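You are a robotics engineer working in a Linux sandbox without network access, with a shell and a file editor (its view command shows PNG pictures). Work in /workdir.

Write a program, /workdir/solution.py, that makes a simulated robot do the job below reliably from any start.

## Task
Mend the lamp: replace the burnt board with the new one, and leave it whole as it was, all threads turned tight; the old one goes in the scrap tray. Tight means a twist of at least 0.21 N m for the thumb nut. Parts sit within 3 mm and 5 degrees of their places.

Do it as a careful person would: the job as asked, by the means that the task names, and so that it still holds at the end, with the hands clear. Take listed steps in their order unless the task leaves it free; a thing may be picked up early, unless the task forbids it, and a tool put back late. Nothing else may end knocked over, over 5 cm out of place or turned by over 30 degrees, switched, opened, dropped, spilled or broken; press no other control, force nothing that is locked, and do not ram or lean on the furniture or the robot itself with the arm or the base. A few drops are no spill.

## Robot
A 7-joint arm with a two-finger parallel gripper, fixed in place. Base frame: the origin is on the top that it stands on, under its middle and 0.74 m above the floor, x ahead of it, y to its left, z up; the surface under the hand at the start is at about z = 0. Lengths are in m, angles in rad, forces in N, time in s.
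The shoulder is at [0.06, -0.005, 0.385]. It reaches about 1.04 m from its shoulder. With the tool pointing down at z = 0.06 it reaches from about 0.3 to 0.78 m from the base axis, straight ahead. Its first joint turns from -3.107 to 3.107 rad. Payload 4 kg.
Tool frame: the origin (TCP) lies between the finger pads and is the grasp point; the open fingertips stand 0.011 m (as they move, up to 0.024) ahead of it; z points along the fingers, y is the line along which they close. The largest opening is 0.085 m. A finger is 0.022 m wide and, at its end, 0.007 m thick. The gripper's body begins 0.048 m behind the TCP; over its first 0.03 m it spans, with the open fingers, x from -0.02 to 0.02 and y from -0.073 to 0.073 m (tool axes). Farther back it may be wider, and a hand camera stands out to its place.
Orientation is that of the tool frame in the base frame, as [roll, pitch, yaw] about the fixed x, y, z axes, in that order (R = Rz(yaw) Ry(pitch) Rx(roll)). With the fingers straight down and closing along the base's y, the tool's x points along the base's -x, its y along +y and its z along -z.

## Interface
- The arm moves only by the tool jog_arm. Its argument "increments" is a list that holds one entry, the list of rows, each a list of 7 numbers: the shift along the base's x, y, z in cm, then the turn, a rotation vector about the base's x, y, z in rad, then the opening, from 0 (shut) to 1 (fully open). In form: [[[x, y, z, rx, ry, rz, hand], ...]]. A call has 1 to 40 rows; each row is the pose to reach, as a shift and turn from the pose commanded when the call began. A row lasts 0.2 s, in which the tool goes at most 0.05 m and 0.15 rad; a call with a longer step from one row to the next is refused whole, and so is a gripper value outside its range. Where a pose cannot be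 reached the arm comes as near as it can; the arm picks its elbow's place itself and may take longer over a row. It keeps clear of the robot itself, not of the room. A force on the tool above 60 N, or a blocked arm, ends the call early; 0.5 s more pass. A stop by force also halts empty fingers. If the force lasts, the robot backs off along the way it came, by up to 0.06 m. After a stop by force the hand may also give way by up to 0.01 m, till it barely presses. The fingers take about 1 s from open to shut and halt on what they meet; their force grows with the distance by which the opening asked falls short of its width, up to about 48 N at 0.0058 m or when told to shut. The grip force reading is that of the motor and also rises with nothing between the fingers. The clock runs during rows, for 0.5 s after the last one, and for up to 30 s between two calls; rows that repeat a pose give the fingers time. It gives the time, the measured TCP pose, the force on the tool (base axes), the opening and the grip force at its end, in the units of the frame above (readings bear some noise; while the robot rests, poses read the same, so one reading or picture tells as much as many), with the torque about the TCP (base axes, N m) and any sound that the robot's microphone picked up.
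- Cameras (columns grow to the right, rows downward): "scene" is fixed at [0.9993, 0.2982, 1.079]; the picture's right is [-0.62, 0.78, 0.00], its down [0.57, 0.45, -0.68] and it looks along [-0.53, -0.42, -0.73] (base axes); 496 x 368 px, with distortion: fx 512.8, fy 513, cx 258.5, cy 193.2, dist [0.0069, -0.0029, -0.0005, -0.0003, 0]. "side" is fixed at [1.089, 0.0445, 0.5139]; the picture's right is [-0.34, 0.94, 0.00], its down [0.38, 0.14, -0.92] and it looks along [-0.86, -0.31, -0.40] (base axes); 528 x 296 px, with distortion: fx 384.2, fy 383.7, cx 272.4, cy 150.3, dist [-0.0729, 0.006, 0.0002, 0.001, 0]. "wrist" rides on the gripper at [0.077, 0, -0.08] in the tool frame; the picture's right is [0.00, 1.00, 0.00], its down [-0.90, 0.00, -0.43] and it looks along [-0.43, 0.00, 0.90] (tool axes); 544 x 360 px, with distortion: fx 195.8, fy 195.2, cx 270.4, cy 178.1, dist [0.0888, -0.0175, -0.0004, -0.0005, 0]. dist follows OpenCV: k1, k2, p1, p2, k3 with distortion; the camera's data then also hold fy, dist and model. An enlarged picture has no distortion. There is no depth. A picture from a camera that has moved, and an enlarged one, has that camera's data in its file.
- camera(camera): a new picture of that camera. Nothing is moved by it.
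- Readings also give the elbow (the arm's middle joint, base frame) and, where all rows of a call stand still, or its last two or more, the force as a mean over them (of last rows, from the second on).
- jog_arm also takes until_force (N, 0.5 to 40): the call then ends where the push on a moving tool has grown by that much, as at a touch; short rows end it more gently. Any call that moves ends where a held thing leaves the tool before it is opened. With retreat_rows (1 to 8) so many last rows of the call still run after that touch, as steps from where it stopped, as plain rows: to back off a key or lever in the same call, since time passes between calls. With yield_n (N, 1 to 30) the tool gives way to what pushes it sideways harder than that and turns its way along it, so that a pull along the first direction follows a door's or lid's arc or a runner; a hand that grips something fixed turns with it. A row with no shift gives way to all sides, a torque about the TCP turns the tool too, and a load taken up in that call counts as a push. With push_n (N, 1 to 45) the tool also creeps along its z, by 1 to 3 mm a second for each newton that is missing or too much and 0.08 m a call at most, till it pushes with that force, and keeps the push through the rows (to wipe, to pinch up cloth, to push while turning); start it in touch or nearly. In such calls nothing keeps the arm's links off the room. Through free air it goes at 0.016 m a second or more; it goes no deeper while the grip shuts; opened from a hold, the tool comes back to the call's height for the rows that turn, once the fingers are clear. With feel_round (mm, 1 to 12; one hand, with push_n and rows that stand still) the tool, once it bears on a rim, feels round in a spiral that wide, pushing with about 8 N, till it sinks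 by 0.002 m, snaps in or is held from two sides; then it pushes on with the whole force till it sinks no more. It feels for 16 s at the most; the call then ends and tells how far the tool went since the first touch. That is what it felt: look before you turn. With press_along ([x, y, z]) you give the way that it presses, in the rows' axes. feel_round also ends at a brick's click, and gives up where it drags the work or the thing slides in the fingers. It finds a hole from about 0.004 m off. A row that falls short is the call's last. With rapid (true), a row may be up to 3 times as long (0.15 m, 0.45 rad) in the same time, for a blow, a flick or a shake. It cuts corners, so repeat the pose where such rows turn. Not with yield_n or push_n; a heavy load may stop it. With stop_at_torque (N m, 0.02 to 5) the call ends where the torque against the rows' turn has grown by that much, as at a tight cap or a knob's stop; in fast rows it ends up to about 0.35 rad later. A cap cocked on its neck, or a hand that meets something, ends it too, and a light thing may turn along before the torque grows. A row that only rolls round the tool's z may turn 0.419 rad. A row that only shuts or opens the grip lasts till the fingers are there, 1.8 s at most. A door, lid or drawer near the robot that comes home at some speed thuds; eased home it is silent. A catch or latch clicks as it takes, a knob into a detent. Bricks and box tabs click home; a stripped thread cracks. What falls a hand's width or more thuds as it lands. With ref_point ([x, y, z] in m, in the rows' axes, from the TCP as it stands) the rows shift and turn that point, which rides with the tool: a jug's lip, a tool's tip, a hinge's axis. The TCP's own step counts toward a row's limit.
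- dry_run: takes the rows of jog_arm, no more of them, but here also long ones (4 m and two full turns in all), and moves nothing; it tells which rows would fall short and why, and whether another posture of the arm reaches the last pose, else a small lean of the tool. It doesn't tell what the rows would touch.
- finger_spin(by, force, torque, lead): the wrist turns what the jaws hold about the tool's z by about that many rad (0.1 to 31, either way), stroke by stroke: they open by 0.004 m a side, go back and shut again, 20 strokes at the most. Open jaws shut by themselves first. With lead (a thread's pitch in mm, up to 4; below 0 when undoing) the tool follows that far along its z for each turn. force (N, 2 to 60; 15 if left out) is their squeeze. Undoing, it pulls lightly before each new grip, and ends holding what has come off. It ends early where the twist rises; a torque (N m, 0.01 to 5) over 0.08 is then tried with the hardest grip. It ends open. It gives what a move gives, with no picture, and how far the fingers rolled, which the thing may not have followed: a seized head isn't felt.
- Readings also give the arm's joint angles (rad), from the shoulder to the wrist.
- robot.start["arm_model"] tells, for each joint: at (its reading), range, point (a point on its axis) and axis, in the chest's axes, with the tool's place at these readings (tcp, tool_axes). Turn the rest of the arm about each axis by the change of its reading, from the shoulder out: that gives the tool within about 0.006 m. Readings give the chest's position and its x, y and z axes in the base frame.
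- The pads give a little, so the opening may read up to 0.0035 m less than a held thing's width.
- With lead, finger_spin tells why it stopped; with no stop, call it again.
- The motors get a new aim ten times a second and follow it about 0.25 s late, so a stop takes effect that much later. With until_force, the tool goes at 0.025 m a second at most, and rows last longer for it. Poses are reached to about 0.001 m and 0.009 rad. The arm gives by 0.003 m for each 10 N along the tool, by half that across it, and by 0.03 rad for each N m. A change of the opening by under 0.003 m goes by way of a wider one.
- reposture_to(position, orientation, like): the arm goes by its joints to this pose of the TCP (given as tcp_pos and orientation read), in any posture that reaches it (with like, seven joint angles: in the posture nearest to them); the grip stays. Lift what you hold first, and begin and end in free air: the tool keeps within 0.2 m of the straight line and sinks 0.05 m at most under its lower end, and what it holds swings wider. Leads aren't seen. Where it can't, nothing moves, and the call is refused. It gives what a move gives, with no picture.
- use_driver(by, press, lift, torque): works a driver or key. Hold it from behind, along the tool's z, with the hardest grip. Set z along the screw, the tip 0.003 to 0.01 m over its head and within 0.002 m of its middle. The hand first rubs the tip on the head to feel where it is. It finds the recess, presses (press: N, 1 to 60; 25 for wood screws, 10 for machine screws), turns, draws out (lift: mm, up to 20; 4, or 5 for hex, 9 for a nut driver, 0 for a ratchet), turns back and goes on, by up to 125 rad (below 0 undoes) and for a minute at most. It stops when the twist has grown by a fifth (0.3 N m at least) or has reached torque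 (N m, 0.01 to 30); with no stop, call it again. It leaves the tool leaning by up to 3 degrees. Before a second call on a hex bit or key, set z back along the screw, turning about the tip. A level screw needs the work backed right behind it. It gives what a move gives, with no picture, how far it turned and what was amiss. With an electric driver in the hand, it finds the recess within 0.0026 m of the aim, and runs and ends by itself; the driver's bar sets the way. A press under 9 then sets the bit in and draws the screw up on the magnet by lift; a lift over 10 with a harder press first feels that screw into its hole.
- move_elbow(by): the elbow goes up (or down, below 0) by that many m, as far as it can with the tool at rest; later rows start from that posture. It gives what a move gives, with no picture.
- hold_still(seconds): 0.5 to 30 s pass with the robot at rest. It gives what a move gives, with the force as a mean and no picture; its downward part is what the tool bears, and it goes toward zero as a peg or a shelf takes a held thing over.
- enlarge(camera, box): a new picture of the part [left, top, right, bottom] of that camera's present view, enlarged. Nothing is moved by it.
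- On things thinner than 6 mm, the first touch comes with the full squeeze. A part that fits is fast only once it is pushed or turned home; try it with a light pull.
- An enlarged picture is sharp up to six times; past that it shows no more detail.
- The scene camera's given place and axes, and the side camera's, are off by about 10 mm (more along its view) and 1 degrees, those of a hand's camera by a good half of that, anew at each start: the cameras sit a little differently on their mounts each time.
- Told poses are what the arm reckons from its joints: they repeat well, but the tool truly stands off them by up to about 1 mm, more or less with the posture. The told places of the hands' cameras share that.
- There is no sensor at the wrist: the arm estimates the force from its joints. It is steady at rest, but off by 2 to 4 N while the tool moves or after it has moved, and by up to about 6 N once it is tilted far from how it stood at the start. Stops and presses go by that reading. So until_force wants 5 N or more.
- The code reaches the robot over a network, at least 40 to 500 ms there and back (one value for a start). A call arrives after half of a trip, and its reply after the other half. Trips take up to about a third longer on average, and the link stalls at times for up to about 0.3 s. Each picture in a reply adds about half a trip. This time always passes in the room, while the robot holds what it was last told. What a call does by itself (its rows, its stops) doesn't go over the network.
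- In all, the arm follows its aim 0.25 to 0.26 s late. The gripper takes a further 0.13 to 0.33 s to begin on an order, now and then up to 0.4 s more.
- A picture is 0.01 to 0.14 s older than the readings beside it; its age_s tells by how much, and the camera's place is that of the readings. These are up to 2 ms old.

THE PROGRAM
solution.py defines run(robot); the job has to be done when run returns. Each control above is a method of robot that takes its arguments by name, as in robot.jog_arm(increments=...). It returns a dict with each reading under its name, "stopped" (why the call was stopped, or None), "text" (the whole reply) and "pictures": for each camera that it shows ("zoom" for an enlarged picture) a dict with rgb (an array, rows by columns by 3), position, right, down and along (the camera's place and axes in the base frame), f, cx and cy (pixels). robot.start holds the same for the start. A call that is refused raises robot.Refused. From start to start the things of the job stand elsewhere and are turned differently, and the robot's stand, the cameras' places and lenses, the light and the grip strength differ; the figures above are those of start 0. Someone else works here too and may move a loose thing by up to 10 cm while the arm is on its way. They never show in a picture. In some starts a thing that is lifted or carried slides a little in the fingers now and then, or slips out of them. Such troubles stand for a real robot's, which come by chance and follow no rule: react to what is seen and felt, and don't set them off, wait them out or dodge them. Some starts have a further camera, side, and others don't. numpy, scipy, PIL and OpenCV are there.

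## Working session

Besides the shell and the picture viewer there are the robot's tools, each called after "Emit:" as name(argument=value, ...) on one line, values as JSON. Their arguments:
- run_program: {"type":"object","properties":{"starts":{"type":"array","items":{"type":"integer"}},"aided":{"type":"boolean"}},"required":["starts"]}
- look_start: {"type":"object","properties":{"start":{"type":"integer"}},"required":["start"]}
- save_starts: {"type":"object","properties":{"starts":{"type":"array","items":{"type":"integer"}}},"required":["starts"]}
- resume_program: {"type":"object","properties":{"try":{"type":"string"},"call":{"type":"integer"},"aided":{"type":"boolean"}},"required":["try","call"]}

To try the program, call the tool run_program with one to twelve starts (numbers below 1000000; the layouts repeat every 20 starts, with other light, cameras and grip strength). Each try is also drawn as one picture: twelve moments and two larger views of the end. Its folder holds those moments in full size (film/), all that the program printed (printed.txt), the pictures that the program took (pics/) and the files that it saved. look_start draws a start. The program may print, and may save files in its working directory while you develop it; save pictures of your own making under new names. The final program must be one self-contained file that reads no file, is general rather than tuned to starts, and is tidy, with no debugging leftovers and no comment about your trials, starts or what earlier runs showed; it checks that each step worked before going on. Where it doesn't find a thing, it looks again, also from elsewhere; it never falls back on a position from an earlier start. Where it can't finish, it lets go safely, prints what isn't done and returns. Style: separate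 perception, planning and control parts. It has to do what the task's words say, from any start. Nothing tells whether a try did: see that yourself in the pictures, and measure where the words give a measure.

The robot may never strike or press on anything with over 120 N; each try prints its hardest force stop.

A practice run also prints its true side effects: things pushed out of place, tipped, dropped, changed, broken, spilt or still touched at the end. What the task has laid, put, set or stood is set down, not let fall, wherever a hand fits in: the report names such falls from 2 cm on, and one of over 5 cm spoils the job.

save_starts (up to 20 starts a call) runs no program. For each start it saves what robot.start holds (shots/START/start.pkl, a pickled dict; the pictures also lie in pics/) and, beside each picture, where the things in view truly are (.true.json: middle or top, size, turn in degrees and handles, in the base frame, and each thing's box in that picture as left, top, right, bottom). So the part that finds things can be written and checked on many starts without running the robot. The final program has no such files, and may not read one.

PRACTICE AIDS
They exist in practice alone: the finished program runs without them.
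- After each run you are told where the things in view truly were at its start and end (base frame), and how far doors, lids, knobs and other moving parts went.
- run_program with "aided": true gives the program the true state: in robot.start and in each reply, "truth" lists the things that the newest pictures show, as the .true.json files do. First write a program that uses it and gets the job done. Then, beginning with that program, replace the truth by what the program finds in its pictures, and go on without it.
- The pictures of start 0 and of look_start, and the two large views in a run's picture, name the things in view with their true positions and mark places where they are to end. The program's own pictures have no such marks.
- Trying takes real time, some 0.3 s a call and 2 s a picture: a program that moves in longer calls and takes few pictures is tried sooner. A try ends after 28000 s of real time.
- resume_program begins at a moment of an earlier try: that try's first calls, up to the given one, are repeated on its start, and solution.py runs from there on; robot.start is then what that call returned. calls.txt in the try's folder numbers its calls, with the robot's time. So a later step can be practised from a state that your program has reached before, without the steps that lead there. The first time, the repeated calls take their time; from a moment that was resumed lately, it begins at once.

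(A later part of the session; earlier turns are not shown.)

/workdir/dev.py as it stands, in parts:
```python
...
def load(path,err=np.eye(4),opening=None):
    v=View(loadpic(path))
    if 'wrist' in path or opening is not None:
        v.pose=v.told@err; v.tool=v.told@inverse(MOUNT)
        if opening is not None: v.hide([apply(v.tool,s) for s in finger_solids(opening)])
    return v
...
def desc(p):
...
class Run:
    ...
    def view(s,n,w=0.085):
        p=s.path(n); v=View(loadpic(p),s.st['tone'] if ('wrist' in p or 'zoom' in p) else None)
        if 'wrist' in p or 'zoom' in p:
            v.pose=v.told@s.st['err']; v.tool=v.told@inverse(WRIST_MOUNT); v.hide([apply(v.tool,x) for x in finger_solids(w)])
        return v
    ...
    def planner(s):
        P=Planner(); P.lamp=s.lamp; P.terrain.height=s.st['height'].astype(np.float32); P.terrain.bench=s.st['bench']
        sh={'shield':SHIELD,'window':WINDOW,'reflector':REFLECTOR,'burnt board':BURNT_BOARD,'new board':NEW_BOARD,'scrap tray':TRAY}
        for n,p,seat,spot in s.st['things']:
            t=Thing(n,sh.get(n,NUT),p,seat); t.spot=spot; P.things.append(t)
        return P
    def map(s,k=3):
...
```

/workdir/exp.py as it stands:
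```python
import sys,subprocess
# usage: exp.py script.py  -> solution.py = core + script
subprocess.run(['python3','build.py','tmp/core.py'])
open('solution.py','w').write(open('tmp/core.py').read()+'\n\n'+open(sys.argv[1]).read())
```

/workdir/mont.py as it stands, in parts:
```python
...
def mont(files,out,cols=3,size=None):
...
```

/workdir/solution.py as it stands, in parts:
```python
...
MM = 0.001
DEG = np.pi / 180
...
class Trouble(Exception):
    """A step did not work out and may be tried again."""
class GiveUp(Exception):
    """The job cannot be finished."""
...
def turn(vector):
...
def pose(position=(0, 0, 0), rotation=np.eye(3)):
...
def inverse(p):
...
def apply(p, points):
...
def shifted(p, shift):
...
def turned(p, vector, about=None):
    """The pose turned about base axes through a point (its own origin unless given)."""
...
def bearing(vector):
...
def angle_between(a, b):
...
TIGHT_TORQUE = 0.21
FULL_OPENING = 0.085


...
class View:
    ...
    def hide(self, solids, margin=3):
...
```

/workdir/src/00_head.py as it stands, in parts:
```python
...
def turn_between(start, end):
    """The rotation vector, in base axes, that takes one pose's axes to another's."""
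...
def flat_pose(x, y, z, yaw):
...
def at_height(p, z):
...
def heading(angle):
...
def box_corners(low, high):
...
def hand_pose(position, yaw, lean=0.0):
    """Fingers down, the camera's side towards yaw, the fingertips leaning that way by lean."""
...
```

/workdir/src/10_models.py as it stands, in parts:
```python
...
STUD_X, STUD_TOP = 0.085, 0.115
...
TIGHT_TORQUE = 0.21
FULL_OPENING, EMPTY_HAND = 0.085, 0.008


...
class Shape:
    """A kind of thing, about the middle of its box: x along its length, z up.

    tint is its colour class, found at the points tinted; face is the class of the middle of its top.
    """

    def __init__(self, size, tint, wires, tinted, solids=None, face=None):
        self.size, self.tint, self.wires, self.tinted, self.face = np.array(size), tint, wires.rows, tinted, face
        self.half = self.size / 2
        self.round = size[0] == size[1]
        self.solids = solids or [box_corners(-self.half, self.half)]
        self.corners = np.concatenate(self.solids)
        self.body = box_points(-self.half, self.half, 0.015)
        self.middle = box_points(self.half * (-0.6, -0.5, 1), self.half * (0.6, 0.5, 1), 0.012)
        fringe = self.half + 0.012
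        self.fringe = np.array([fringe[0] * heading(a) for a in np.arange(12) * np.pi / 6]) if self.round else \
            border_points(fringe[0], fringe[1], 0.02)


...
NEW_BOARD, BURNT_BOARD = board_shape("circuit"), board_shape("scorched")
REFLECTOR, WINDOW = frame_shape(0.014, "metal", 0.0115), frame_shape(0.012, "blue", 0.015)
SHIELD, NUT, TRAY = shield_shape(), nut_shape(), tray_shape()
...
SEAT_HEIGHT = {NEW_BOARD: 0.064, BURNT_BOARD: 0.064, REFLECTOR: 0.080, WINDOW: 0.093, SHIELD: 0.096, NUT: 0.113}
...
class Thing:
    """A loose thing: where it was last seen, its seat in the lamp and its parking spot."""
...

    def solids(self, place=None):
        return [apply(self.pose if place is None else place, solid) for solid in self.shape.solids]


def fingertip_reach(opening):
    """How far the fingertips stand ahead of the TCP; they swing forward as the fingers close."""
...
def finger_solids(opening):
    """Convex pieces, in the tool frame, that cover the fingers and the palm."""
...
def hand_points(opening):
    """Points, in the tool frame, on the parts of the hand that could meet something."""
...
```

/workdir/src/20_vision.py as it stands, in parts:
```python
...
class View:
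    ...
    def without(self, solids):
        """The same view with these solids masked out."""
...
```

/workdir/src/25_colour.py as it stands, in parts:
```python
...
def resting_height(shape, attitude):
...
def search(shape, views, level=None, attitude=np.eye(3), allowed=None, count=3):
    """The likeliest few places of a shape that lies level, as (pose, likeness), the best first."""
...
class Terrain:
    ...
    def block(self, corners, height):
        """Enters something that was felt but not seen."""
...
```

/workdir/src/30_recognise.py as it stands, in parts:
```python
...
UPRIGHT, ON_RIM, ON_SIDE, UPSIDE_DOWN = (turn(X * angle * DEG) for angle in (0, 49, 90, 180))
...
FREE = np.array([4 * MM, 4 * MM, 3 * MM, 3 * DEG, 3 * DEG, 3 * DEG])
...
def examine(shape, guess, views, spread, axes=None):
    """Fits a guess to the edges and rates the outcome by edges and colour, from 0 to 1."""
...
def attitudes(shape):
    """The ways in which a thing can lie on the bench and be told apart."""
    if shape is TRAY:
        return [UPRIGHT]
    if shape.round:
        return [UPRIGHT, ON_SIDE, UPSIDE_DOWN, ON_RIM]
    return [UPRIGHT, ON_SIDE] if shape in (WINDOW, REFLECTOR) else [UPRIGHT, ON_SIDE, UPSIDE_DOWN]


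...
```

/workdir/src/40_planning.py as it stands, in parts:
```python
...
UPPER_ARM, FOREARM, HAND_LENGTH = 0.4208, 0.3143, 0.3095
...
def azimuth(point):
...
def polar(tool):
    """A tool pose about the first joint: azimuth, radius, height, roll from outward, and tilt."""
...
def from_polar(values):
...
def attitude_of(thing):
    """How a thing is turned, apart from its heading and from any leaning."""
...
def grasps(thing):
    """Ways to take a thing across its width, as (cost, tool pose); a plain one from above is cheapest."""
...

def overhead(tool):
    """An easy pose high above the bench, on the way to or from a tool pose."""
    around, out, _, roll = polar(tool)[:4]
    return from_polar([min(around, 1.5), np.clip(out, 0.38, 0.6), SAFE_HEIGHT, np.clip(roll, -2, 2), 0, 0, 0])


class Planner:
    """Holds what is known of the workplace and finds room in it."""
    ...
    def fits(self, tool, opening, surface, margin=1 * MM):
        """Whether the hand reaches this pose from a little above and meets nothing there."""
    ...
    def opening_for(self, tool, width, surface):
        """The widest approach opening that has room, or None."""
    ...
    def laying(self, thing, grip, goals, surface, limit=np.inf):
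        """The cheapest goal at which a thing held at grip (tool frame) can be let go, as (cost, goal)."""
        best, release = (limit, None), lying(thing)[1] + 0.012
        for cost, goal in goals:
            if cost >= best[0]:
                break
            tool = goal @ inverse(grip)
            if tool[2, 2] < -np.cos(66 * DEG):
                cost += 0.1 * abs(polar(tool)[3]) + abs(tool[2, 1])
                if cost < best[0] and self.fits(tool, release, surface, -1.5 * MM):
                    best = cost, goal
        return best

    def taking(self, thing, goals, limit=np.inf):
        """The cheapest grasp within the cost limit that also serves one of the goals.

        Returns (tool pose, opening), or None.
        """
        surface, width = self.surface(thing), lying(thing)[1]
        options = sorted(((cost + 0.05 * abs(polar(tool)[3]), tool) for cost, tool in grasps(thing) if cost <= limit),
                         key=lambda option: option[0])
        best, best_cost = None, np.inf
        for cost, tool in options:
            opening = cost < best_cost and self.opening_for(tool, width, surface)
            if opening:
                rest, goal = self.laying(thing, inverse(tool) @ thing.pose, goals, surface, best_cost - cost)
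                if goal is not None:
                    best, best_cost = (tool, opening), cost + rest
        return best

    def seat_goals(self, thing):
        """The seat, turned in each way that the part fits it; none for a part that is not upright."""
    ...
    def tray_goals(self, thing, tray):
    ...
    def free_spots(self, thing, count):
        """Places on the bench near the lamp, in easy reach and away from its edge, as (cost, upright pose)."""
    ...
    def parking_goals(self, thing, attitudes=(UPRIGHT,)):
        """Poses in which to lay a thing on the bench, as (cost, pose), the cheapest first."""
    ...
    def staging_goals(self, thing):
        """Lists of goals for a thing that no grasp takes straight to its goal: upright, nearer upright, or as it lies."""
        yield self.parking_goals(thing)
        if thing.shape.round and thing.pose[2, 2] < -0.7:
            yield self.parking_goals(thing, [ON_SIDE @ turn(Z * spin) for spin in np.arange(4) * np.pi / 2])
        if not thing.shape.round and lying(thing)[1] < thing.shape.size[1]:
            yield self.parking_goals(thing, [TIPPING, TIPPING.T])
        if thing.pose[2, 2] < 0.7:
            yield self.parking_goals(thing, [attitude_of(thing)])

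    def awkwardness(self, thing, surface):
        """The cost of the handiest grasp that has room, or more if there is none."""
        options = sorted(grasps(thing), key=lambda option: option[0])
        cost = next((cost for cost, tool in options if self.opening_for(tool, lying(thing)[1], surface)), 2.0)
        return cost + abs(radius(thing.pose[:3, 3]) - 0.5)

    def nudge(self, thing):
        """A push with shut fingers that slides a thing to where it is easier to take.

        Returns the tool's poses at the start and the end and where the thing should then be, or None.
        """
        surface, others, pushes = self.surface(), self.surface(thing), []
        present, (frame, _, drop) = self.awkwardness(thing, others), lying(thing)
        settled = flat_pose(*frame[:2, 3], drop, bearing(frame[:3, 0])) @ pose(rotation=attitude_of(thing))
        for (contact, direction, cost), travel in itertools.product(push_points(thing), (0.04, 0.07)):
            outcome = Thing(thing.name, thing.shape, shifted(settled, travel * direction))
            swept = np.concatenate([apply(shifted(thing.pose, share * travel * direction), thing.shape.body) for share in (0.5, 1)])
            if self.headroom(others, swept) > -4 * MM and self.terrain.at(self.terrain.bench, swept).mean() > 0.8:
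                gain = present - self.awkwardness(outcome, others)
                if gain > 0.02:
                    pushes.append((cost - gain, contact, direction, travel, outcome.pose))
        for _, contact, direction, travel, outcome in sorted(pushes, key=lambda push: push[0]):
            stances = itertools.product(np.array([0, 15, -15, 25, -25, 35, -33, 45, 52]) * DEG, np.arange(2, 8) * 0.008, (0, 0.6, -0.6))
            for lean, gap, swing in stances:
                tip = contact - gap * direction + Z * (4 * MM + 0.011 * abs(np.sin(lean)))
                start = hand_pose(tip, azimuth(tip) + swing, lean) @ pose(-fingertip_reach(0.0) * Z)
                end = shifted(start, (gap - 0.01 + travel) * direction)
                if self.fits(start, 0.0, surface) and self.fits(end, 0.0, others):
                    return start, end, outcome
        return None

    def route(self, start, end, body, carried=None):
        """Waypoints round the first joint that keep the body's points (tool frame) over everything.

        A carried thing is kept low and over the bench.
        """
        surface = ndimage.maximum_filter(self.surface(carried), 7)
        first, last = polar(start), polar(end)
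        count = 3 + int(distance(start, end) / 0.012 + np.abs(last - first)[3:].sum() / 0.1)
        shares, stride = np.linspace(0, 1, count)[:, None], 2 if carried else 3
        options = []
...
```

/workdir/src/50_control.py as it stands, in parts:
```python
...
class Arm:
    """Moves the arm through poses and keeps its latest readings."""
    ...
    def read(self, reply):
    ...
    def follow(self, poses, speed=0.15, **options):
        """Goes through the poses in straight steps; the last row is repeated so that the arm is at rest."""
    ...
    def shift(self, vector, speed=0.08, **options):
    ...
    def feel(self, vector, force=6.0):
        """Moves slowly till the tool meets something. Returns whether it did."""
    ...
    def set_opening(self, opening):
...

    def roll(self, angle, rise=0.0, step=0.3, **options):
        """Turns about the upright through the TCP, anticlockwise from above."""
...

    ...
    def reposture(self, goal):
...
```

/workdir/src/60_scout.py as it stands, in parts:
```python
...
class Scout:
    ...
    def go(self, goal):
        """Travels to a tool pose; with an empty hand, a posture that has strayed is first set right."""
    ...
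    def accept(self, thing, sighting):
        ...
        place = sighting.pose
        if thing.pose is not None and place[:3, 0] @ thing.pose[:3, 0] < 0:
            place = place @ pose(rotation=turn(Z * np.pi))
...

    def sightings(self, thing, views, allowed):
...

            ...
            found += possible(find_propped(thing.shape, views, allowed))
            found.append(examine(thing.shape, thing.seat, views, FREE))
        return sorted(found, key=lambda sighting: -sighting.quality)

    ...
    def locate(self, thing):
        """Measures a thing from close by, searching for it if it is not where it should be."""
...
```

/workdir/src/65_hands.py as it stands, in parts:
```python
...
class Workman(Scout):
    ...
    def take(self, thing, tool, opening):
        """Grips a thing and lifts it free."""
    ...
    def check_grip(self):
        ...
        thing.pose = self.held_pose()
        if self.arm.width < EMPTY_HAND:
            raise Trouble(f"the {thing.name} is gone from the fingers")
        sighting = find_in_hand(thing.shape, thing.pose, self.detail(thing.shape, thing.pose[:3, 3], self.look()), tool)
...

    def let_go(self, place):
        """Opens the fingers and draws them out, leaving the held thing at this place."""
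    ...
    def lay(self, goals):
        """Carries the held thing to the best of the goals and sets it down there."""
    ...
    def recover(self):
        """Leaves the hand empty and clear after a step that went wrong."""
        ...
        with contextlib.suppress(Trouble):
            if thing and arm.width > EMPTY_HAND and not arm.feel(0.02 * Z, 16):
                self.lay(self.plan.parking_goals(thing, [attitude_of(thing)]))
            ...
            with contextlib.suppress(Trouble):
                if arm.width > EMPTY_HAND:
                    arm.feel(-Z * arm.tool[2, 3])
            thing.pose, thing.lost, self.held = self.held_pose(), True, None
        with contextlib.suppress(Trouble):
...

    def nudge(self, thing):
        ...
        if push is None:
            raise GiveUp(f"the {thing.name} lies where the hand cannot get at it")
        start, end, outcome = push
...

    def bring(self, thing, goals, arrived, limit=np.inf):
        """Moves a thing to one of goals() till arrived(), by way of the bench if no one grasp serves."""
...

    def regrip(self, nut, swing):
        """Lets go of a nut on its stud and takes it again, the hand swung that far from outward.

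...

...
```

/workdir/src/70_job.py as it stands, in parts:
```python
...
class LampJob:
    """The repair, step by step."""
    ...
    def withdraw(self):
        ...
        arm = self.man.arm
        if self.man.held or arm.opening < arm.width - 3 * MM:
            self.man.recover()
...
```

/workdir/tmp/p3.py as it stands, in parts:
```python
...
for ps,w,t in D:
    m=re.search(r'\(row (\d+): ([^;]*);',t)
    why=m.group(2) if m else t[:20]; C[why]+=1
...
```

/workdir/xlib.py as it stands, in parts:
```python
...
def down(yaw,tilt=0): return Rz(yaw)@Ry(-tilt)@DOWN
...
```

```bash
cd /workdir && python3 - <<'EOF'
p='src/40_planning.py'; s=open(p).read()
s=s.replace('''        if thing.pose[2, 2] < 0.7:
            yield self.parking_goals(thing, [attitude_of(thing)])
''','''        if thing.pose[2, 2] < 0.7:
            surface = self.surface(thing)
            yield [(cost, goal) for cost, goal in self.parking_goals(thing, [attitude_of(thing)])
                   if not thing.on_its_face() or self.end_grasp(Thing(thing.name, thing.shape, goal), surface)]

    def end_grasp(self, thing, surface):
        """A grasp at one end of a bar that leans far towards its middle, as (tool pose, opening), or None."""
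        for _, tool in sorted(grasps(thing), key=lambda option: -option[0]):
            slant, along = (inverse(thing.pose) @ tool)[0, 2:]
            if abs(along) > thing.shape.half[0] - 0.022 and -slant * np.sign(along) > np.sin(50 * DEG):
                opening = self.opening_for(tool, thing.shape.size[1], surface)
                if opening:
                    return tool, opening
        return None

    def somersault(self, thing, grip):
        """Tool poses that stand a bar, held by one end, on its other end and lower it upright onto the bench.

        The bar swivels between the pads on the way. Returns the poses and where it ends up, or None.
        """
        surface, half = self.surface(thing), thing.shape.half
        pads = Z * (fingertip_reach(2 * half[1]) - 0.01)
        swivel = apply(inverse(grip), pads)
        far = -np.sign(swivel[0])
        for _, goal in self.parking_goals(thing):
            heel, axis = apply(goal, half * (far, 0, -1)), far * goal[:3, 1]
            steep = (turned(goal, axis * 77 * DEG, heel) @ inverse(grip))[:3, :3]
            poses = []
            for share in np.linspace(0, 1, 13):
                rotation = turn(axis * 24 * DEG * share) @ steep
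                position = apply(turned(goal, axis * 77 * DEG * (1 - share), heel), swivel) - rotation @ pads
                poses.append(pose(position + share * (6 * MM * Z - 0.01 * far * goal[:3, 0]), rotation))
            if all(self.fits(tool, 2 * half[1] + 0.013, surface) for tool in poses):
                return poses, goal
        return None
''')
open(p,'w').write(s)
p='src/10_models.py'; s=open(p).read()
s=s.replace('''    def solids(self, place=None):
        return [apply(self.pose if place is None else place, solid) for solid in self.shape.solids]
''','''    def on_its_face(self):
        """Whether it is a bar that lies upside down."""
        return not self.shape.round and self.pose[2, 2] < -0.7

    def solids(self, place=None):
        return [apply(self.pose if place is None else place, solid) for solid in self.shape.solids]
''')
open(p,'w').write(s)
p='src/60_scout.py'; s=open(p).read()
s=s.replace('''            found.append(examine(thing.shape, thing.seat, views, FREE))
''','''        if thing.seat is not None:
            found.append(examine(thing.shape, thing.seat, views, FREE))
''')
s=s.replace('''        if thing.pose is not None and place[:3, 0] @ thing.pose[:3, 0] < 0:''','''        if thing.shape.reversible and place[2, 2] < 0:
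            place = place @ pose(rotation=UPSIDE_DOWN)
        if thing.pose is not None and place[:3, 0] @ thing.pose[:3, 0] < 0:''')
open(p,'w').write(s)
p='src/10_models.py'; s=open(p).read()
s=s.replace('''        self.round = size[0] == size[1]
''','''        self.round, self.reversible = size[0] == size[1], solids is None and face is None
''')
s=s.replace('''    tint is its colour class, found at the points tinted; face is the class of the middle of its top.
''','''    tint is its colour class, found at the points tinted; face is the class of the middle of its top.
    A plain box with no such face is reversible: it is the same upside down.
''')
open(p,'w').write(s)
p='src/30_recognise.py'; s=open(p).read()
s=s.replace("if shape in (WINDOW, REFLECTOR) else","if shape.reversible else")
open(p,'w').write(s)
p='src/65_hands.py'; s=open(p).read()
s=s.replace('''            if arm.width > EMPTY_HAND:
                arm.set_opening(min(arm.width + 0.013, FULL_OPENING))
            arm.shift(0.05''','''            if arm.clamped():
                arm.set_opening(min(arm.width + 0.013, FULL_OPENING))
            arm.shift(0.05''')
s=s.replace("if thing and arm.width > EMPTY_HAND and not","if thing and arm.clamped() and not")
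s=s.replace('''                if arm.width > EMPTY_HAND:
                    arm.feel(-Z''','''                if arm.clamped():
                    arm.feel(-Z''')
s=s.replace("        if self.arm.width < EMPTY_HAND:\n","        if not self.arm.clamped():\n")
s=s.replace('''            raise GiveUp(f"the {thing.name} lies where the hand cannot get at it")''','''            thing.lost = True
            raise Trouble(f"the {thing.name} lies where the hand cannot get at it")''')
a=s.index('    def bring('); b=s.index('    def regrip(')
s=s[:a]+'''    def turn_over(self, thing, tool, opening):
        """Takes a bar that lies on its face by one end and lays it down upright."""
        self.take(thing, tool, opening)
        plan = self.plan.somersault(thing, self.grip)
        if plan is None:
            raise Trouble(f"there is no room to turn the {thing.name} over")
        poses, goal = plan
        self.go(shifted(poses[0], 0.012 * Z))
        self.arm.feel(-0.02 * Z)
        self.arm.follow(poses[1:], 0.025, until_force=30)
        self.let_go(goal)
        thing.lost = True

    def advance(self, thing, goals, limit):
        """Moves a thing to one of the goals, or else makes that easier for the next time."""
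        def carry(targets, most=np.inf):
            grasp = targets and self.plan.taking(thing, targets, most)
            if grasp:
                self.take(thing, *grasp)
                self.lay(targets)
            return bool(grasp)

        if not carry(goals, limit):
            grasp = thing.on_its_face() and self.plan.end_grasp(thing, self.plan.surface(thing))
            if grasp:
                self.turn_over(thing, *grasp)
            elif not any(map(carry, self.plan.staging_goals(thing))):
                self.nudge(thing)

    def bring(self, thing, goals, arrived, limit=np.inf):
        """Moves a thing to one of goals() till it is seen to have arrived(); limit caps the cost of the last grasp."""
        for _ in range(12):
            try:
                self.locate(thing)
                if arrived():
                    return
                self.advance(thing, goals(), limit)
            except Trouble as trouble:
                print(f"Trying again: {trouble}.")
                self.recover()
        raise GiveUp(f"the {thing.name} could not be put where it belongs")

'''+s[b:]
open(p,'w').write(s)
p='src/50_control.py'; s=open(p).read()
s=s.replace('''    def roll(self''','''    def clamped(self):
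        """Whether the fingers have shut on something."""
        return self.opening == 0 and self.width > 0.008

    def roll(self''')
open(p,'w').write(s)
p='src/10_models.py'; s=open(p).read()
s=s.replace("FULL_OPENING, EMPTY_HAND = 0.085, 0.008\n","FULL_OPENING = 0.085\n")
open(p,'w').write(s)
p='src/70_job.py'; s=open(p).read()
s=s.replace("if self.man.held or arm.opening < arm.width - 3 * MM:","if self.man.held or arm.clamped():")
open(p,'w').write(s)
p='dev.py'; s=open(p).read()
s=s.replace("if opening is not None: v.hide([apply(v.tool,s) for s in finger_solids(opening)])","if opening is not None: v=v.without([apply(v.tool,s) for s in finger_solids(opening)])")
s=s.replace("v.hide([apply(v.tool,x) for x in finger_solids(w)])","v=v.without([apply(v.tool,x) for x in finger_solids(w)])")
s=s.replace("t=Thing(n,sh.get(n,NUT),p,seat); t.spot=spot;","t=Thing(n,sh.get(n,NUT),p); t.seat=seat; t.spot=spot;")
open(p,'w').write(s)
EOF
cat > src/95_dev.py <<'EOF'


import pickle, time, traceback, os
np.set_printoptions(precision=4, suppress=True, linewidth=200)
_CFG = dict(drop=0.0, scenario=None)
#CFG
_S = dict(n=0, t=0.0, truth=None, log=[], job=None, seen={}, armed=None)
def _d(p):
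    return 'None' if p is None else '(%.1f %.1f %.1f y%.1f t%.1f)' % (*(p[:3, 3] * 1000), bearing(p[:3, 0]) / DEG, angle_between(p[:3, 2], Z) / DEG)
_print = print
_LOG = []
def _say(*a):
    _LOG.append('[%d %.0fs] ' % (_S['n'], _S['t']) + ' '.join(map(str, a)))
def print(*a):
    _say('PRINT', *a); _S.setdefault('said', []).append(' '.join(map(str, a))[:110])
class _Proxy:
    def __init__(s, r):
        s._r = r; s.start = r.start; s.Refused = r.Refused
        s.rng = np.random.default_rng(int(r.start['pictures']['wrist']['rgb'].sum()) % 100000 + _CFG.get('seed', 0))
        _S['rng'] = s.rng
    def __getattr__(s, name):
        f = getattr(s._r, name)
        def call(**k):
            man = _S['job'].man
            if name == 'jog_arm' and man.held and _S['armed'] is not None and not ({'push_n'} & set(k)):
                rows = k['increments'][0]
                if _S['armed'] < len(rows):
                    i = _S['armed']; _S['armed'] = None
                    rows = [list(r) for r in (rows + rows[-1:] * 5)[:min(i + 5, 40)]]
                    for r in rows[i:]: r[6] = min((man.arm.width + 0.02) / FULL_OPENING, 1.0)
                    _S['n'] += 2; f(increments=[rows]); r = f(increments=[[[0] * 7] * 2])
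                    r = dict(r, stopped='the held thing left the tool (injected)'); _say('INJECTED DROP', man.held.name, r['tcp_pos'])
                    return r
                _S['armed'] -= len(rows)
            _S['n'] += 1
            r = f(**k); _S['t'] = r.get('t', _S['t'])
            if r.get('truth'): _S['truth'] = r['truth']
            extra = [l[:160] for l in r['text'].split('\n') if any(w in l for w in ('sound', 'heard', 'out of reach', 'fell short', 'microphone'))]
            if r.get('stopped') or extra: _say('   ', name, {a: b for a, b in k.items() if a != 'increments'}, (r.get('stopped') or '')[:60], extra, 'z%.1f' % (r['tcp_pos'][2] * 1000), 'F', r['force'], 'Mz', r['moment'][2], 'w', r['gripper_width'])
            return r
        return call
def _true(shape, p):
    names = {NEW_BOARD: 'board', BURNT_BOARD: 'burnt board', REFLECTOR: 'reflector', WINDOW: 'lamp window', SHIELD: 'amber shield', NUT: 'thumb nut', TRAY: '-'}
    c = [t for t in _S['truth'] or [] if t['name'] == names[shape]]
    if not c or p is None: return ''
    t = min(c, key=lambda t: np.linalg.norm(t['centre'] - p[:3, 3]))
    return 'err %s yaw %.1f true tilt %s' % (np.round((p[:3, 3] - t['centre']) * 1000, 1), (bearing(p[:3, 0]) / DEG - t['yaw'] + 90) % 180 - 90, t.get('tilt'))
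def _name(shape): return [k for k, v in globals().items() if v is shape][0]
def _wrapf(name):
    f = globals()[name]
    def g(shape, *a, **k):
        r = f(shape, *a, **k)
        _say('  ', name, _name(shape), _d(r.pose), 'q%.2f' % r.quality, _true(shape, r.pose), 'from ' + _d(a[0]))
        _S['log'].append((_S['n'], name, _name(shape), a[0], r.pose, r.quality, _S['job'].man.arm.width, _S['truth']))
        return r
    globals()[name] = g
for _n in ('confirm', 'find_in_hand'): _wrapf(_n)
def _wrapm(cls, name, after=None, quiet=False):
    f = getattr(cls, name)
    def g(self, *a, **k):
        if not quiet: _say(name, *[x.name if isinstance(x, Thing) else _d(x) if isinstance(x, np.ndarray) and x.shape == (4, 4) else x.round(3) if isinstance(x, np.ndarray) else round(x, 3) if isinstance(x, float) else '' for x in a], k or '', 'q', _S['job'].man.arm.joints.round(1))
        r = f(self, *a, **k)
        if after: _say('   ->', after(self, r, *a))
        return r
    setattr(cls, name, g)
def _sight(s, r, thing, views, allowed):
    _S['log'].append((_S['n'], 'sightings', _name(thing.shape), dict(views=len(views), found=[tuple(x) for x in r], things=[(x.name, x.pose, x.lost) for x in s.plan.things], name=thing.name), r[0].pose if r else None, r[0].quality if r else 0, 0.085, _S['truth']))
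    return ['%s q%.2f' % (_d(x.pose), x.quality) for x in r[:3]], _true(thing.shape, r[0].pose if r else np.eye(4))
def _arm_drop(s, r, *a):
    if _S['rng'].random() < _CFG['drop']: _S['armed'] = int(_S['rng'].integers(0, 22))
    return 'armed %s' % _S['armed']
for _n in ('hunt', 'study'): _wrapm(Scout, _n)
_wrapm(Scout, 'sightings', _sight, True)
for _n in ('insert', 'recover', 'nudge', 'unscrew', 'tighten', 'run_down', 'turn_over'): _wrapm(Workman, _n)
_wrapm(Workman, 'take', _arm_drop)
_wrapm(Workman, 'let_go', lambda s, r, p: (_S.update(armed=None), 'let go at ' + _d(p), 'tool ' + _d(s.arm.tool))[1:], True)
_wrapm(Workman, 'strain', lambda s, r, n, w: 'strain %.2f of %.2f' % (r, w), True)
_wrapm(Arm, 'reposture')
_wrapm(Workman, 'check_grip', lambda s, r: 'grip x%.1f y%.1f z%.1f pitch %.1f w%.4f' % (*(s.grip[:3, 3] * 1000), np.degrees(np.arctan2(s.grip[0, 2], -s.grip[2, 2])), s.arm.width), True)
_wrapm(LampJob, 'survey_lamp', lambda s, r, h: r and (_d(r[0]), round(r[2], 2)), True)
_wrapm(LampJob, 'find_lamp', lambda s, r: (_d(s.plan.lamp), _true(SHIELD, s.covers[0].pose), (s.man.cameras.mount_error[:3, 3] * 1000).round(1), (Rotation.from_matrix(s.man.cameras.mount_error[:3, :3]).as_rotvec() / DEG).round(2), s.man.cameras.tone))
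_wrapm(LampJob, 'find_the_rest', lambda s, r: [(t.name[:8], _d(inverse(s.plan.lamp) @ (t.pose if t.spot is None else t.spot))) for t in s.plan.things if t is not s.burnt])
_init = LampJob.__init__
def _init2(self, robot): _init(self, robot); _S['job'] = self
LampJob.__init__ = _init2
def _dump():
    j = _S['job']; t = j.plan.terrain
    pickle.dump(dict(log=_S['log'], err=j.man.cameras.mount_error, tone=j.man.cameras.tone, lamp=j.plan.lamp, height=t.height.astype(np.float16), bench=t.bench, things=[(x.name, x.pose, x.seat, x.spot) for x in j.plan.things]), open('state.pkl', 'wb'))
_run = run
def run(robot):
    t0 = time.time()
    try: (globals()[_CFG['scenario']] if _CFG['scenario'] else _run)(_Proxy(robot))
    except Exception: _say(traceback.format_exc()); _print(traceback.format_exc()[-500:])
    _dump(); _say('end; real %.0f s' % (time.time() - t0)); open('log.txt', 'w').write('\n'.join(_LOG) + '\n'); _print(len(_S.get('said', [])), 'lines; last:', ' | '.join(_S.get('said', [])[-1:]))
EOF
cat > build.py <<'EOF'
import glob,sys
dev='--dev' in sys.argv
src=''.join(open(f).read() for f in sorted(glob.glob('/workdir/src/*.py')) if dev or 'dev' not in f)
cfg=[a[2:] for a in sys.argv[1:] if a.startswith('--') and '=' in a]
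src=src.replace('#CFG','_CFG.update(%s)'%', '.join(cfg))
out=[a for a in sys.argv[1:] if not a.startswith('--')]
open(out[0] if out else '/workdir/solution.py','w').write(src.rstrip()+'\n')
EOF
python3 build.py --dev && python3 -c "import solution" && python3 -m pyflakes solution.py 2>&1 | head; mkdir -p bak && cp -r src bak/src_$(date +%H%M)
```

```text
python3.13: No module named pyflakes
```

```bash
cd /workdir && cat > t10.py <<'EOF'
from dev import *
def tm(name,f):
    t=time.time(); r=f(); print('%-28s %.1fs'%(name,time.time()-t),end=' '); return r
def dt(g): return None if not g else (desc(g[0]),'lean %.0f'%(180-angle_between(g[0][:3,2],Z)/DEG),round(g[1],3))
R=Run('014_start6'); P=R.planner()
T={t.name:t for t in P.things}
for t in P.things: t.spot=None
nut=T['first thumb nut']; sp=P.free_spots(nut,1)[0][1]
for nm,att in (('upright',UPRIGHT),('side',ON_SIDE),('down',UPSIDE_DOWN),('rim',ON_RIM)):
  for yaw in (0,2.0,4.0):
    nut.pose=at_height(sp,resting_height(NUT,att))@pose(rotation=turn(Z*yaw)@att)
    t=time.time()
    g=P.seat_goals(nut); r=g and P.taking(nut,g,0.4); k=-1
    if not r:
        for k,g in enumerate(P.staging_goals(nut)):
            r=P.taking(nut,g)
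            if r: break
    goal=r and P.laying(nut,inverse(r[0])@nut.pose,g,P.surface(nut))[1]
    print(nm,yaw,'stage',k,dt(r),'->',r and desc(goal),r and 'lean %.0f'%(180-angle_between((goal@inverse(nut.pose)@r[0])[:3,2],Z)/DEG),'%.1fs'%(time.time()-t))
nut.pose=nut.seat
for name in ('new board','shield'):
  b=T[name]; sp=P.free_spots(b,1)[0][1]
  for yaw in (0,0.8,1.6,2.4):
    b.pose=sp@pose(rotation=turn(Z*yaw)@UPSIDE_DOWN); t=time.time()
    r=P.end_grasp(b,P.surface(b)); s=r and P.somersault(b,inverse(r[0])@b.pose)
    print(name,yaw,dt(r),s and (desc(s[0][0]),desc(s[0][-1]),desc(s[1])),'%.1fs'%(time.time()-t))
  b.pose=at_height(sp,b.shape.half[1])@pose(rotation=ON_SIDE)
  for k,g in enumerate(P.staging_goals(b)):
    r=P.taking(b,g)
    if r: break
  print(name,'side: stage',k,dt(r)); b.pose=b.seat
R=Run('014_start3'); P=R.planner(); T={t.name:t for t in P.things}; b=T['new board']; print(desc(b.pose))
r=tm('take3',lambda:P.taking(b,P.parking_goals(b))); print(dt(r))
r=tm('nudge3',lambda:P.nudge(b)); print(r and [desc(x) for x in r])
EOF
python3 t10.py
```

```text
upright 0 stage -1 ('p=[490.79  16.36  26.07] yaw=0.02 tilt=180.00', 'lean 0', np.float64(0.05)) -> p=[485.55 136.2  113.01] yaw=30.02 tilt=0.00 lean 0 0.0s
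upright 2.0 stage -1 ('p=[490.79  16.36  26.07] yaw=-5.39 tilt=180.00', 'lean 0', np.float64(0.05)) -> p=[485.55 136.2  113.01] yaw=150.02 tilt=0.00 lean 0 0.0s
upright 4.0 stage -1 ('p=[490.79  16.36  26.07] yaw=-10.80 tilt=180.00', 'lean 0', np.float64(0.05)) -> p=[485.55 136.2  113.01] yaw=-89.98 tilt=0.00 lean 0 0.0s
side 0 stage 0 ('p=[490.8    3.68  28.26] yaw=-89.98 tilt=150.00', 'lean 30', np.float64(0.05)) -> p=[490.79  16.36  10.  ] yaw=120.02 tilt=0.00 lean 60 0.2s
side 2.0 stage 0 ('p=[502.33  21.64  28.26] yaw=24.61 tilt=150.00', 'lean 30', np.float64(0.05)) -> p=[490.79  16.36  10.  ] yaw=120.02 tilt=0.00 lean 60 0.2s
side 4.0 stage 1 ('p=[487.84  18.91  25.92] yaw=-40.80 tilt=180.00', 'lean 0', np.float64(0.05)) -> p=[490.79  16.36  13.85] yaw=-89.98 tilt=90.00 lean 0 0.2s
down 0 stage 1 ('p=[490.8    7.58  28.41] yaw=-89.98 tilt=150.00', 'lean 30', np.float64(0.05)) -> p=[490.79  16.36  13.85] yaw=120.02 tilt=90.00 lean 60 1.5s
down 2.0 stage 1 ('p=[498.78  20.02  28.41] yaw=24.61 tilt=150.00', 'lean 30', np.float64(0.05)) -> p=[490.79  16.36  13.85] yaw=120.02 tilt=90.00 lean 60 1.0s
down 4.0 stage 1 ('p=[497.44  10.62  28.41] yaw=-40.80 tilt=150.00', 'lean 30', np.float64(0.05)) -> p=[490.79  16.36  13.85] yaw=-59.98 tilt=90.00 lean 60 0.8s
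rim 0 stage 0 ('p=[490.79  16.24  31.09] yaw=-89.98 tilt=169.00', 'lean 11', np.float64(0.05)) -> p=[490.79  16.36  10.  ] yaw=120.02 tilt=0.00 lean 60 0.1s
rim 2.0 stage 0 ('p=[490.9   16.41  31.09] yaw=24.61 tilt=169.00', 'lean 11', np.float64(0.05)) -> p=[490.79  16.36  10.  ] yaw=120.02 tilt=0.00 lean 60 0.2s
rim 4.0 stage 0 ('p=[486.46  20.11  32.35] yaw=-40.80 tilt=169.00', 'lean 11', np.float64(0.05)) -> p=[490.72 256.36  10.  ] yaw=-59.98 tilt=0.00 lean 38 0.3s
new board 0 ('p=[341.14 256.32  23.46] yaw=0.02 tilt=120.00', 'lean 60', np.float64(0.058)) None 0.3s
new board 0.8 None None 0.0s
new board 1.6 None None 0.0s
new board 2.4 None None 0.0s
new board side: stage 1 ('p=[406.91 256.34  44.9 ] yaw=0.02 tilt=160.00', 'lean 20', np.float64(0.04))
shield 0 ('p=[315.25 271.31  23.05] yaw=0.02 tilt=128.00', 'lean 52', np.float64(0.08)) None 0.3s
shield 0.8 None None 0.0s
shield 1.6 None None 0.0s
shield 2.4 None None 0.0s
shield side: stage 1 ('p=[400.72 271.33  64.68] yaw=0.02 tilt=180.00', 'lean 0', np.float64(0.036))
p=[ -8.12 259.77   9.76] yaw=-33.53 tilt=4.98
take3                        0.2s None
nudge3                       0.1s None
```

```bash
cd /workdir && python3 - <<'EOF'
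from dev import *
R=Run('014_start3'); m=R.map(2)
ims=[cv2.imread('shots/3/pics/000_scene.png'), m]
mont(ims,'tmp/m.png',2,(680,520))
t=json.load(open('shots/3/pics/000_scene.true.json')); print([(x['name'],x.get('centre'),x.get('yaw')) for x in (t['things'] if isinstance(t,dict) else t)])
EOF
```

```text
[('board', [-0.003, 0.257, 0.009], 147.0), ('reflector', [0.35, 0.187, 0.08], 0.0), ('lamp window', [0.35, 0.187, 0.093], 0.0), ('amber shield', [0.35, 0.187, 0.096], 0.0), ('thumb nut', [0.265, 0.187, 0.113], 0.0), ('thumb nut', [0.435, 0.187, 0.113], 0.0), ('burnt board', [0.35, 0.187, 0.064], 0.0), ('scrap', None, 0.0), ('lid', [0.63, 0.05, 0.164], -7.0), ('full ink bottle', [0.63, 0.05, 0.084], -7.0)]
```

View /workdir/tmp/m.png

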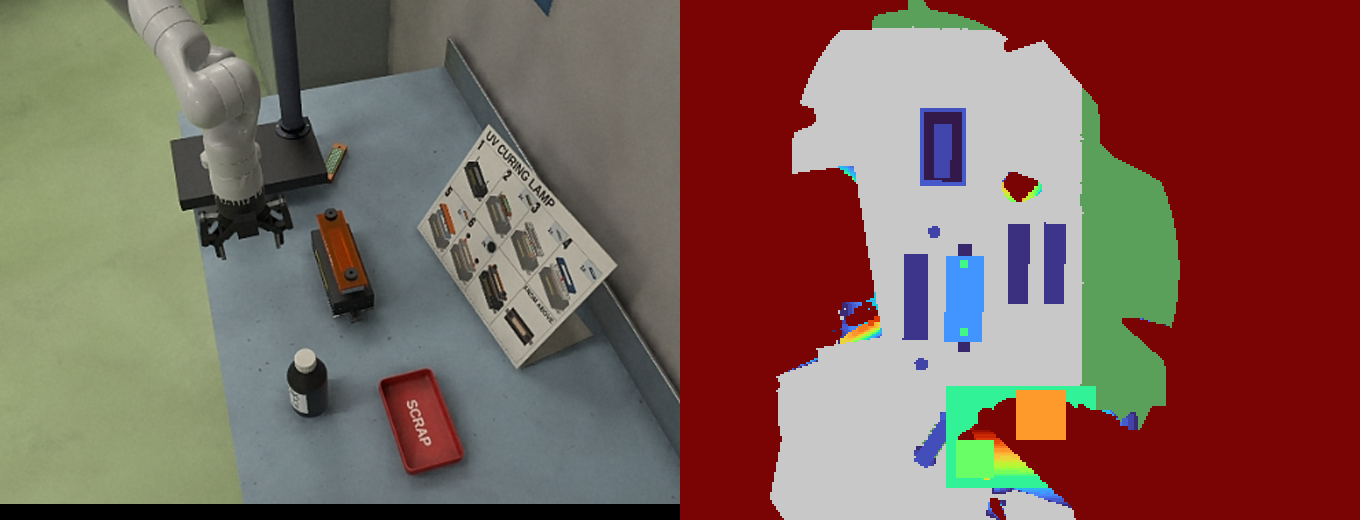

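```bash
cd /workdir && python3 - <<'EOF'
import json,glob,numpy as np
for s in range(20):
    d={}
    for f in glob.glob(f'shots/{s}/pics/*.true.json'):
        t=json.load(open(f)); 
        for x in (t['things'] if isinstance(t,dict) else t): d[x['name']]=x
    if s==0: print({k:{a:b for a,b in v.items() if a!='box'} for k,v in d.items() if k in('scrap',) or 'leaf' in k or 'goal' in k}, list(d))
    b=d['board']; c=np.array(b['centre']); l=d['reflector']
    tr=d.get('scrap',{}); tc=tr.get('top') or tr.get('centre')
    print(s,'board',c[:2],b['yaw'],'r%.2f az%.0f'%(np.hypot(c[0]-.06,c[1]),np.degrees(np.arctan2(c[1],c[0]-.06))),'lamp',l['centre'][:2],l['yaw'],'tray',tc and tc[:2],'bottle',d.get('lid',{}).get('centre',[0,0])[:2])
EOF
```

```text
{'scrap': {'name': 'scrap', 'top': [0.12, -0.24, 0.004], 'size': [0.184, 0.104], 'yaw': -180.0}} ['board', 'reflector', 'lamp window', 'amber shield', 'thumb nut', 'burnt board', 'scrap', 'lid', 'full ink bottle']
0 board [ 0.49  -0.325] 53.0 r0.54 az-37 lamp [0.5, -0.187] -180.0 tray [0.12, -0.24] bottle [0.22, -0.05]
1 board [0.217 0.236] -29.0 r0.28 az56 lamp [0.327, 0.38] 45.0 tray [0.558, 0.686] bottle [0, 0]
2 board [0.165 0.246] 61.0 r0.27 az67 lamp [0.4, 0.137] 0.0 tray [0.78, 0.19] bottle [0, 0]
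3 board [-0.003  0.257] 147.0 r0.26 az104 lamp [0.35, 0.187] 0.0 tray [0.73, 0.24] bottle [0.63, 0.05]
4 board [ 0.911 -0.161] 86.0 r0.87 az-11 lamp [0.55, -0.187] -180.0 tray [0.17, -0.24] bottle [0.27, -0.05]
5 board [0.727 0.512] 168.0 r0.84 az38 lamp [0.521, 0.257] -135.0 tray [0.29, -0.05] bottle [0.226, 0.156]
6 board [0.303 0.328] -166.0 r0.41 az53 lamp [0.4, 0.137] 0.0 tray [0.78, 0.19] bottle [0.68, 0.0]
7 board [ 0.861 -0.33 ] -156.0 r0.87 az-22 lamp [0.5, -0.187] -180.0 tray [0.12, -0.24] bottle [0.22, -0.05]
8 board [ 0.395 -0.038] -40.0 r0.34 az-6 lamp [0.469, 0.238] 45.0 tray [0.7, 0.545] bottle [0.764, 0.34]
9 board [ 0.762 -0.117] -162.0 r0.71 az-9 lamp [0.55, -0.187] -180.0 tray [0.17, -0.24] bottle [0.27, -0.05]
10 board [ 0.281 -0.095] -151.0 r0.24 az-23 lamp [0.5, -0.163] 0.0 tray [0.88, -0.11] bottle [0, 0]
11 board [0.034 0.296] -166.0 r0.30 az95 lamp [0.45, 0.187] 0.0 tray [0.83, 0.24] bottle [0, 0]
12 board [ 0.27  -0.226] 176.0 r0.31 az-47 lamp [0.5, -0.163] 0.0 tray [0.88, -0.11] bottle [0, 0]
13 board [ 0.935 -0.201] 124.0 r0.90 az-13 lamp [0.55, -0.187] -180.0 tray [0.17, -0.24] bottle [0.27, -0.05]
14 board [0.276 0.114] 156.0 r0.24 az28 lamp [0.469, 0.238] 45.0 tray [0.7, 0.545] bottle [0.764, 0.34]
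15 board [ 0.296 -0.091] 103.0 r0.25 az-21 lamp [0.469, 0.238] 45.0 tray [0.7, 0.545] bottle [0, 0]
16 board [0.029 0.354] -68.0 r0.36 az95 lamp [0.257, 0.451] 45.0 tray [0.488, 0.757] bottle [0, 0]
17 board [0.325 0.074] -161.0 r0.28 az16 lamp [0.539, 0.168] 45.0 tray [0.771, 0.474] bottle [0, 0]
18 board [ 0.825 -0.164] 2.0 r0.78 az-12 lamp [0.45, -0.187] -180.0 tray [0.07, -0.24] bottle [0.17, -0.05]
19 board [0.135 0.262] -95.0 r0.27 az74 lamp [0.38, -0.115] -45.0 tray [0.686, -0.346] bottle [0, 0]
```

```bash
cd /workdir && cat > tmp/e17.py <<'EOF'
import re
def run(robot):
    arm=Arm(robot)
    arm.shift(Z*max(0.4-arm.tool[2,3],0),0.15)
    for r,z in ((0.30,0.16),(0.40,0.16),(0.36,0.38)):
      for roll in (0,1.2,-1.2):
        arm.reposture(from_polar([1.0,0.4,0.38,0,0,0,0]))
        arm.follow([from_polar([1.2,0.38,0.38,roll,0,0,0])],0.2)
        rows=[]
        goals=[from_polar([1.3,r,z,roll,0,0,0])]+[from_polar([a*DEG,r,z,roll,0,0,0]) for a in range(76,150,2)]
        for g in goals: rows.append([*(100*(g[:3,3]-arm.tool[:3,3])).tolist(),*turn_between(arm.tool,g).tolist(),1.0])
        t=robot.dry_run(increments=[rows])['text']
        m=re.search(r'\(row (\d+): ([^;]*)',t)
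        print(r,z,roll,(76+2*(int(m[1])-2),m[2][:50]) if m else t[:60])
EOF
python3 exp.py tmp/e17.py
```

```text
(no output)
```

Emit:
run_program(starts=[3])

```text
start 3: the program ran to its end; ended at 65 s after 28 calls; force stops 0; side effects: none; picture: runs/017_start3/film.png
truly, at the start (base frame, m): board middle [-0.003, 0.257, 0.009], turned 147.0 degrees; reflector middle [0.35, 0.187, 0.08], turned 0.0 degrees; lamp window middle [0.35, 0.187, 0.093], turned 0.0 degrees; amber shield middle [0.35, 0.187, 0.096], turned 0.0 degrees; thumb nut middle [0.265, 0.187, 0.113], turned 0.0 degrees; thumb nut middle [0.435, 0.187, 0.113], turned 0.0 degrees; burnt board middle [0.35, 0.187, 0.064], turned 0.0 degrees; scrap top [0.73, 0.24, 0.004], turned 0.0 degrees; lid middle [0.63, 0.05, 0.164], turned -7.0 degrees; full ink bottle middle [0.63, 0.05, 0.084], turned -7.0 degrees
truly, at the end (base frame, m): board middle [-0.003, 0.257, 0.009], turned 147.0 degrees; reflector middle [0.35, 0.187, 0.08], turned 0.0 degrees; lamp window middle [0.35, 0.187, 0.093], turned 0.0 degrees; amber shield middle [0.35, 0.187, 0.096], turned 0.0 degrees; thumb nut middle [0.265, 0.187, 0.113], turned 0.0 degrees; thumb nut middle [0.435, 0.187, 0.113], turned 0.0 degrees; burnt board middle [0.35, 0.187, 0.064], turned 0.0 degrees; scrap top [0.73, 0.24, 0.004], turned 0.0 degrees; leaflet middle [0.451, 0.527, 0.133], turned 10.0 degrees
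0.3 0.16 0 every row is in reach
0.3 0.16 1.2 (116, "the arm would meet the robot's body")
0.3 0.16 -1.2 (124, "the arm would meet the robot's body")
0.4 0.16 0 every row is in reach
0.4 0.16 1.2 every row is in reach
0.4 0.16 -1.2 every row is in reach
0.36 0.38 0 every row is in reach
0.36 0.38 1.2 every row is in reach
0.36 0.38 -1.2 every row is in reach
```

```bash
cd /workdir && python3 - <<'EOF'
p='src/40_planning.py'; s=open(p).read()
a=s.index('        for _, contact, direction, travel, outcome in sorted(pushes'); b=s.index('    def route(')
s=s[:a]+'''        for _, contact, direction, travel, outcome in sorted(pushes, key=lambda push: push[0]):
            for stance, gap in itertools.product(push_stances(contact), np.arange(2, 8) * 0.008):
                start = shifted(stance, -gap * direction)
                end = shifted(stance, (travel - 0.01) * direction)
                if self.fits(start, 0.0, surface) and self.fits(end, 0.0, others):
                    return start, end, outcome
        return None

'''+s[b:]
s=s.replace('''def overhead(tool):''','''def push_stances(point):
    """Poses of the shut hand with its fingertips just over the bench at a point, the handiest first."""
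    stances, around = [], azimuth(point)
    tilts = [np.zeros(3)] + [heading(around + k * np.pi / 4) * a * DEG for k in range(8) for a in (15, 25, 35, 45, 52)]
    for tilt, swing in itertools.product(tilts, (0, 0.6, -0.6, 1.2, -1.2)):
        tool = turned(hand_pose(point, around + swing), tilt) @ pose(-fingertip_reach(0.0) * Z)
        stances.append(shifted(tool, Z * (point[2] + 4 * MM - apply(tool, hand_points(0.0)[:6 * 2])[:, 2].min())))
    return sorted(stances, key=strain)


def strain(tool):
    """What a tool pose asks of the arm: its tilt, its roll, and how far the wrist has to go round towards the mast."""
    wrist = tool[:3, 3] - HAND_LENGTH * tool[:3, 2]
    return 0.4 * (1 + tool[2, 2]) + abs(tool[2, 1]) + 0.1 * abs(polar(tool)[3]) + max(azimuth(wrist) - 1.6, 0)


def overhead(tool):''')
s=s.replace('''        stances.append(shifted(tool, Z * (point[2] + 4 * MM - apply(tool, hand_points(0.0)[:6 * 2])[:, 2].min())))''','''        stances.append(shifted(tool, Z * (4 * MM + np.abs(tool[2, :2]) @ (0.011, 0.008))))''')
s=s.replace("cost += 0.1 * abs(polar(tool)[3]) + abs(tool[2, 1])","cost += effort(tool)")
s=s.replace("(cost + 0.05 * abs(polar(tool)[3]), tool)","(cost + 0.5 * effort(tool), tool)")
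s=s.replace("key=strain)","key=effort)").replace("def strain(tool)","def effort(tool)")
open(p,'w').write(s)
EOF
cat > t11.py <<'EOF'
from dev import *
def synth(s):
    d={}
    for f in glob.glob(f'shots/{s}/pics/*.true.json'):
        t=json.load(open(f))
        for x in (t['things'] if isinstance(t,dict) else t): d[x['name']]=x
    l=d['reflector']; P=Planner(); L=flat_pose(*l['centre'][:2],0,l['yaw']*DEG); P.lamp=L; T=P.terrain
    loc=apply(inverse(L),T.points); T.height[loc[...,1]<0.49]=0; T.bench=(loc[...,1]<0.49)&(loc[...,1]>-0.237)
    T.block(apply(L@flat_pose(.101,.34,0,10*DEG),box_corners((-.21,-.1,0),(.21,.1,0))),0.29); T.block(apply(L,box_corners((.24,-.177,0),(.32,-.097,0))),0.29); T.bench&=T.height==0
    th={}
    for n,sh,x in (('shield',SHIELD,0),('window',WINDOW,0),('reflector',REFLECTOR,0),('n1',NUT,STUD_X),('n2',NUT,-STUD_X),('burnt',BURNT_BOARD,0),('new',NEW_BOARD,0)):
        t=Thing(n,sh,L@pose((x,0,SEAT_HEIGHT[sh]))); t.seat=t.pose; th[n]=t
    b=d['board']; th['new'].pose=flat_pose(*b['centre'],b['yaw']*DEG); th['tray']=Thing('tray',TRAY,L@pose((.38,.053,.015)))
    P.things=list(th.values())
    for n in ('shield','window','reflector','n1','n2'): th[n].spot=P.free_spots(th[n],1)[0][1]
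    for n in ('shield','window','reflector','n1','n2'): th[n].pose=th[n].spot; th[n].spot=None
    return P,th
def lean(t): return 180-angle_between(t[:3,2],Z)/DEG
def step(P,t,goals,limit):
    for k,g in enumerate(itertools.chain([goals],P.staging_goals(t))):
        r=g and P.taking(t,g,limit if k==0 else np.inf)
        if r:
            goal=P.laying(t,inverse(r[0])@t.pose,g,P.surface(t))[1]; l2=lean(goal@inverse(t.pose)@r[0]); off=(inverse(t.pose)@r[0])[0,3]; t.pose=goal
            return k==0,'%s(l%.0f x%.0f->l%.0f)'%('go' if k==0 else 'park',lean(r[0]),off*1000,l2)
    r=P.nudge(t)
    if r: t.pose=r[2]; return False,'push(l%.0f %s)'%(lean(r[0]),((r[1]-r[0])[:2,3]*1000).round())
    return True,'STUCK'
if __name__=='__main__':
  for s in range(20):
    t0=time.time(); P,th=synth(s); out=[]
    for t,g,lim in ((th['burnt'],lambda:P.tray_goals(th['burnt'],th['tray']),np.inf),(th['new'],lambda:P.seat_goals(th['new']),0.4)):
        for k in range(5):
            done,txt=step(P,t,g(),lim); out.append(txt)
            if done: break
        out.append('|')
    print(s,' '.join(out),'%.0fs'%(time.time()-t0))
EOF
python3 t11.py
```

```text
0 go(l0 x0->l0) | go(l0 x0->l0) | 1s
1 go(l30 x-8->l30) | go(l0 x0->l0) | 1s
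2 go(l10 x-3->l10) | go(l0 x15->l0) | 0s
3 go(l0 x0->l0) | push(l35 [46. 70.]) go(l0 x0->l0) | 1s
4 go(l0 x0->l0) | push(l45 [-84.   6.]) push(l25 [-84.   6.]) push(l15 [ 6. 84.]) go(l0 x30->l0) | 4s
5 go(l0 x-15->l0) | park(l52 x58->l52) go(l0 x0->l0) | 1s
6 go(l10 x-3->l10) | park(l20 x21->l20) go(l0 x0->l0) | 1s
7 go(l0 x0->l0) | push(l35 [-34.  77.]) park(l30 x8->l30) go(l0 x0->l0) | 1s
8 go(l20 x-6->l20) | go(l0 x0->l0) | 0s
9 go(l0 x0->l0) | go(l0 x0->l0) | 0s
10 go(l20 x-6->l20) | go(l0 x-15->l0) | 0s
11 go(l20 x-6->l20) | park(l10 x-48->l10) go(l0 x0->l0) | 1s
12 go(l20 x-6->l20) | go(l0 x0->l0) | 0s
13 go(l0 x0->l0) | push(l45 [-76. -51.]) park(l38 x10->l38) go(l0 x0->l0) | 2s
14 go(l20 x-6->l20) | go(l0 x0->l0) | 1s
15 go(l20 x-6->l20) | go(l0 x0->l0) | 0s
16 go(l30 x-8->l30) | go(l0 x0->l0) | 1s
17 go(l30 x-8->l30) | go(l0 x0->l0) | 1s
18 go(l0 x0->l0) | go(l10 x-18->l10) | 0s
19 go(l0 x0->l0) | go(l10 x-3->l10) | 0s
```

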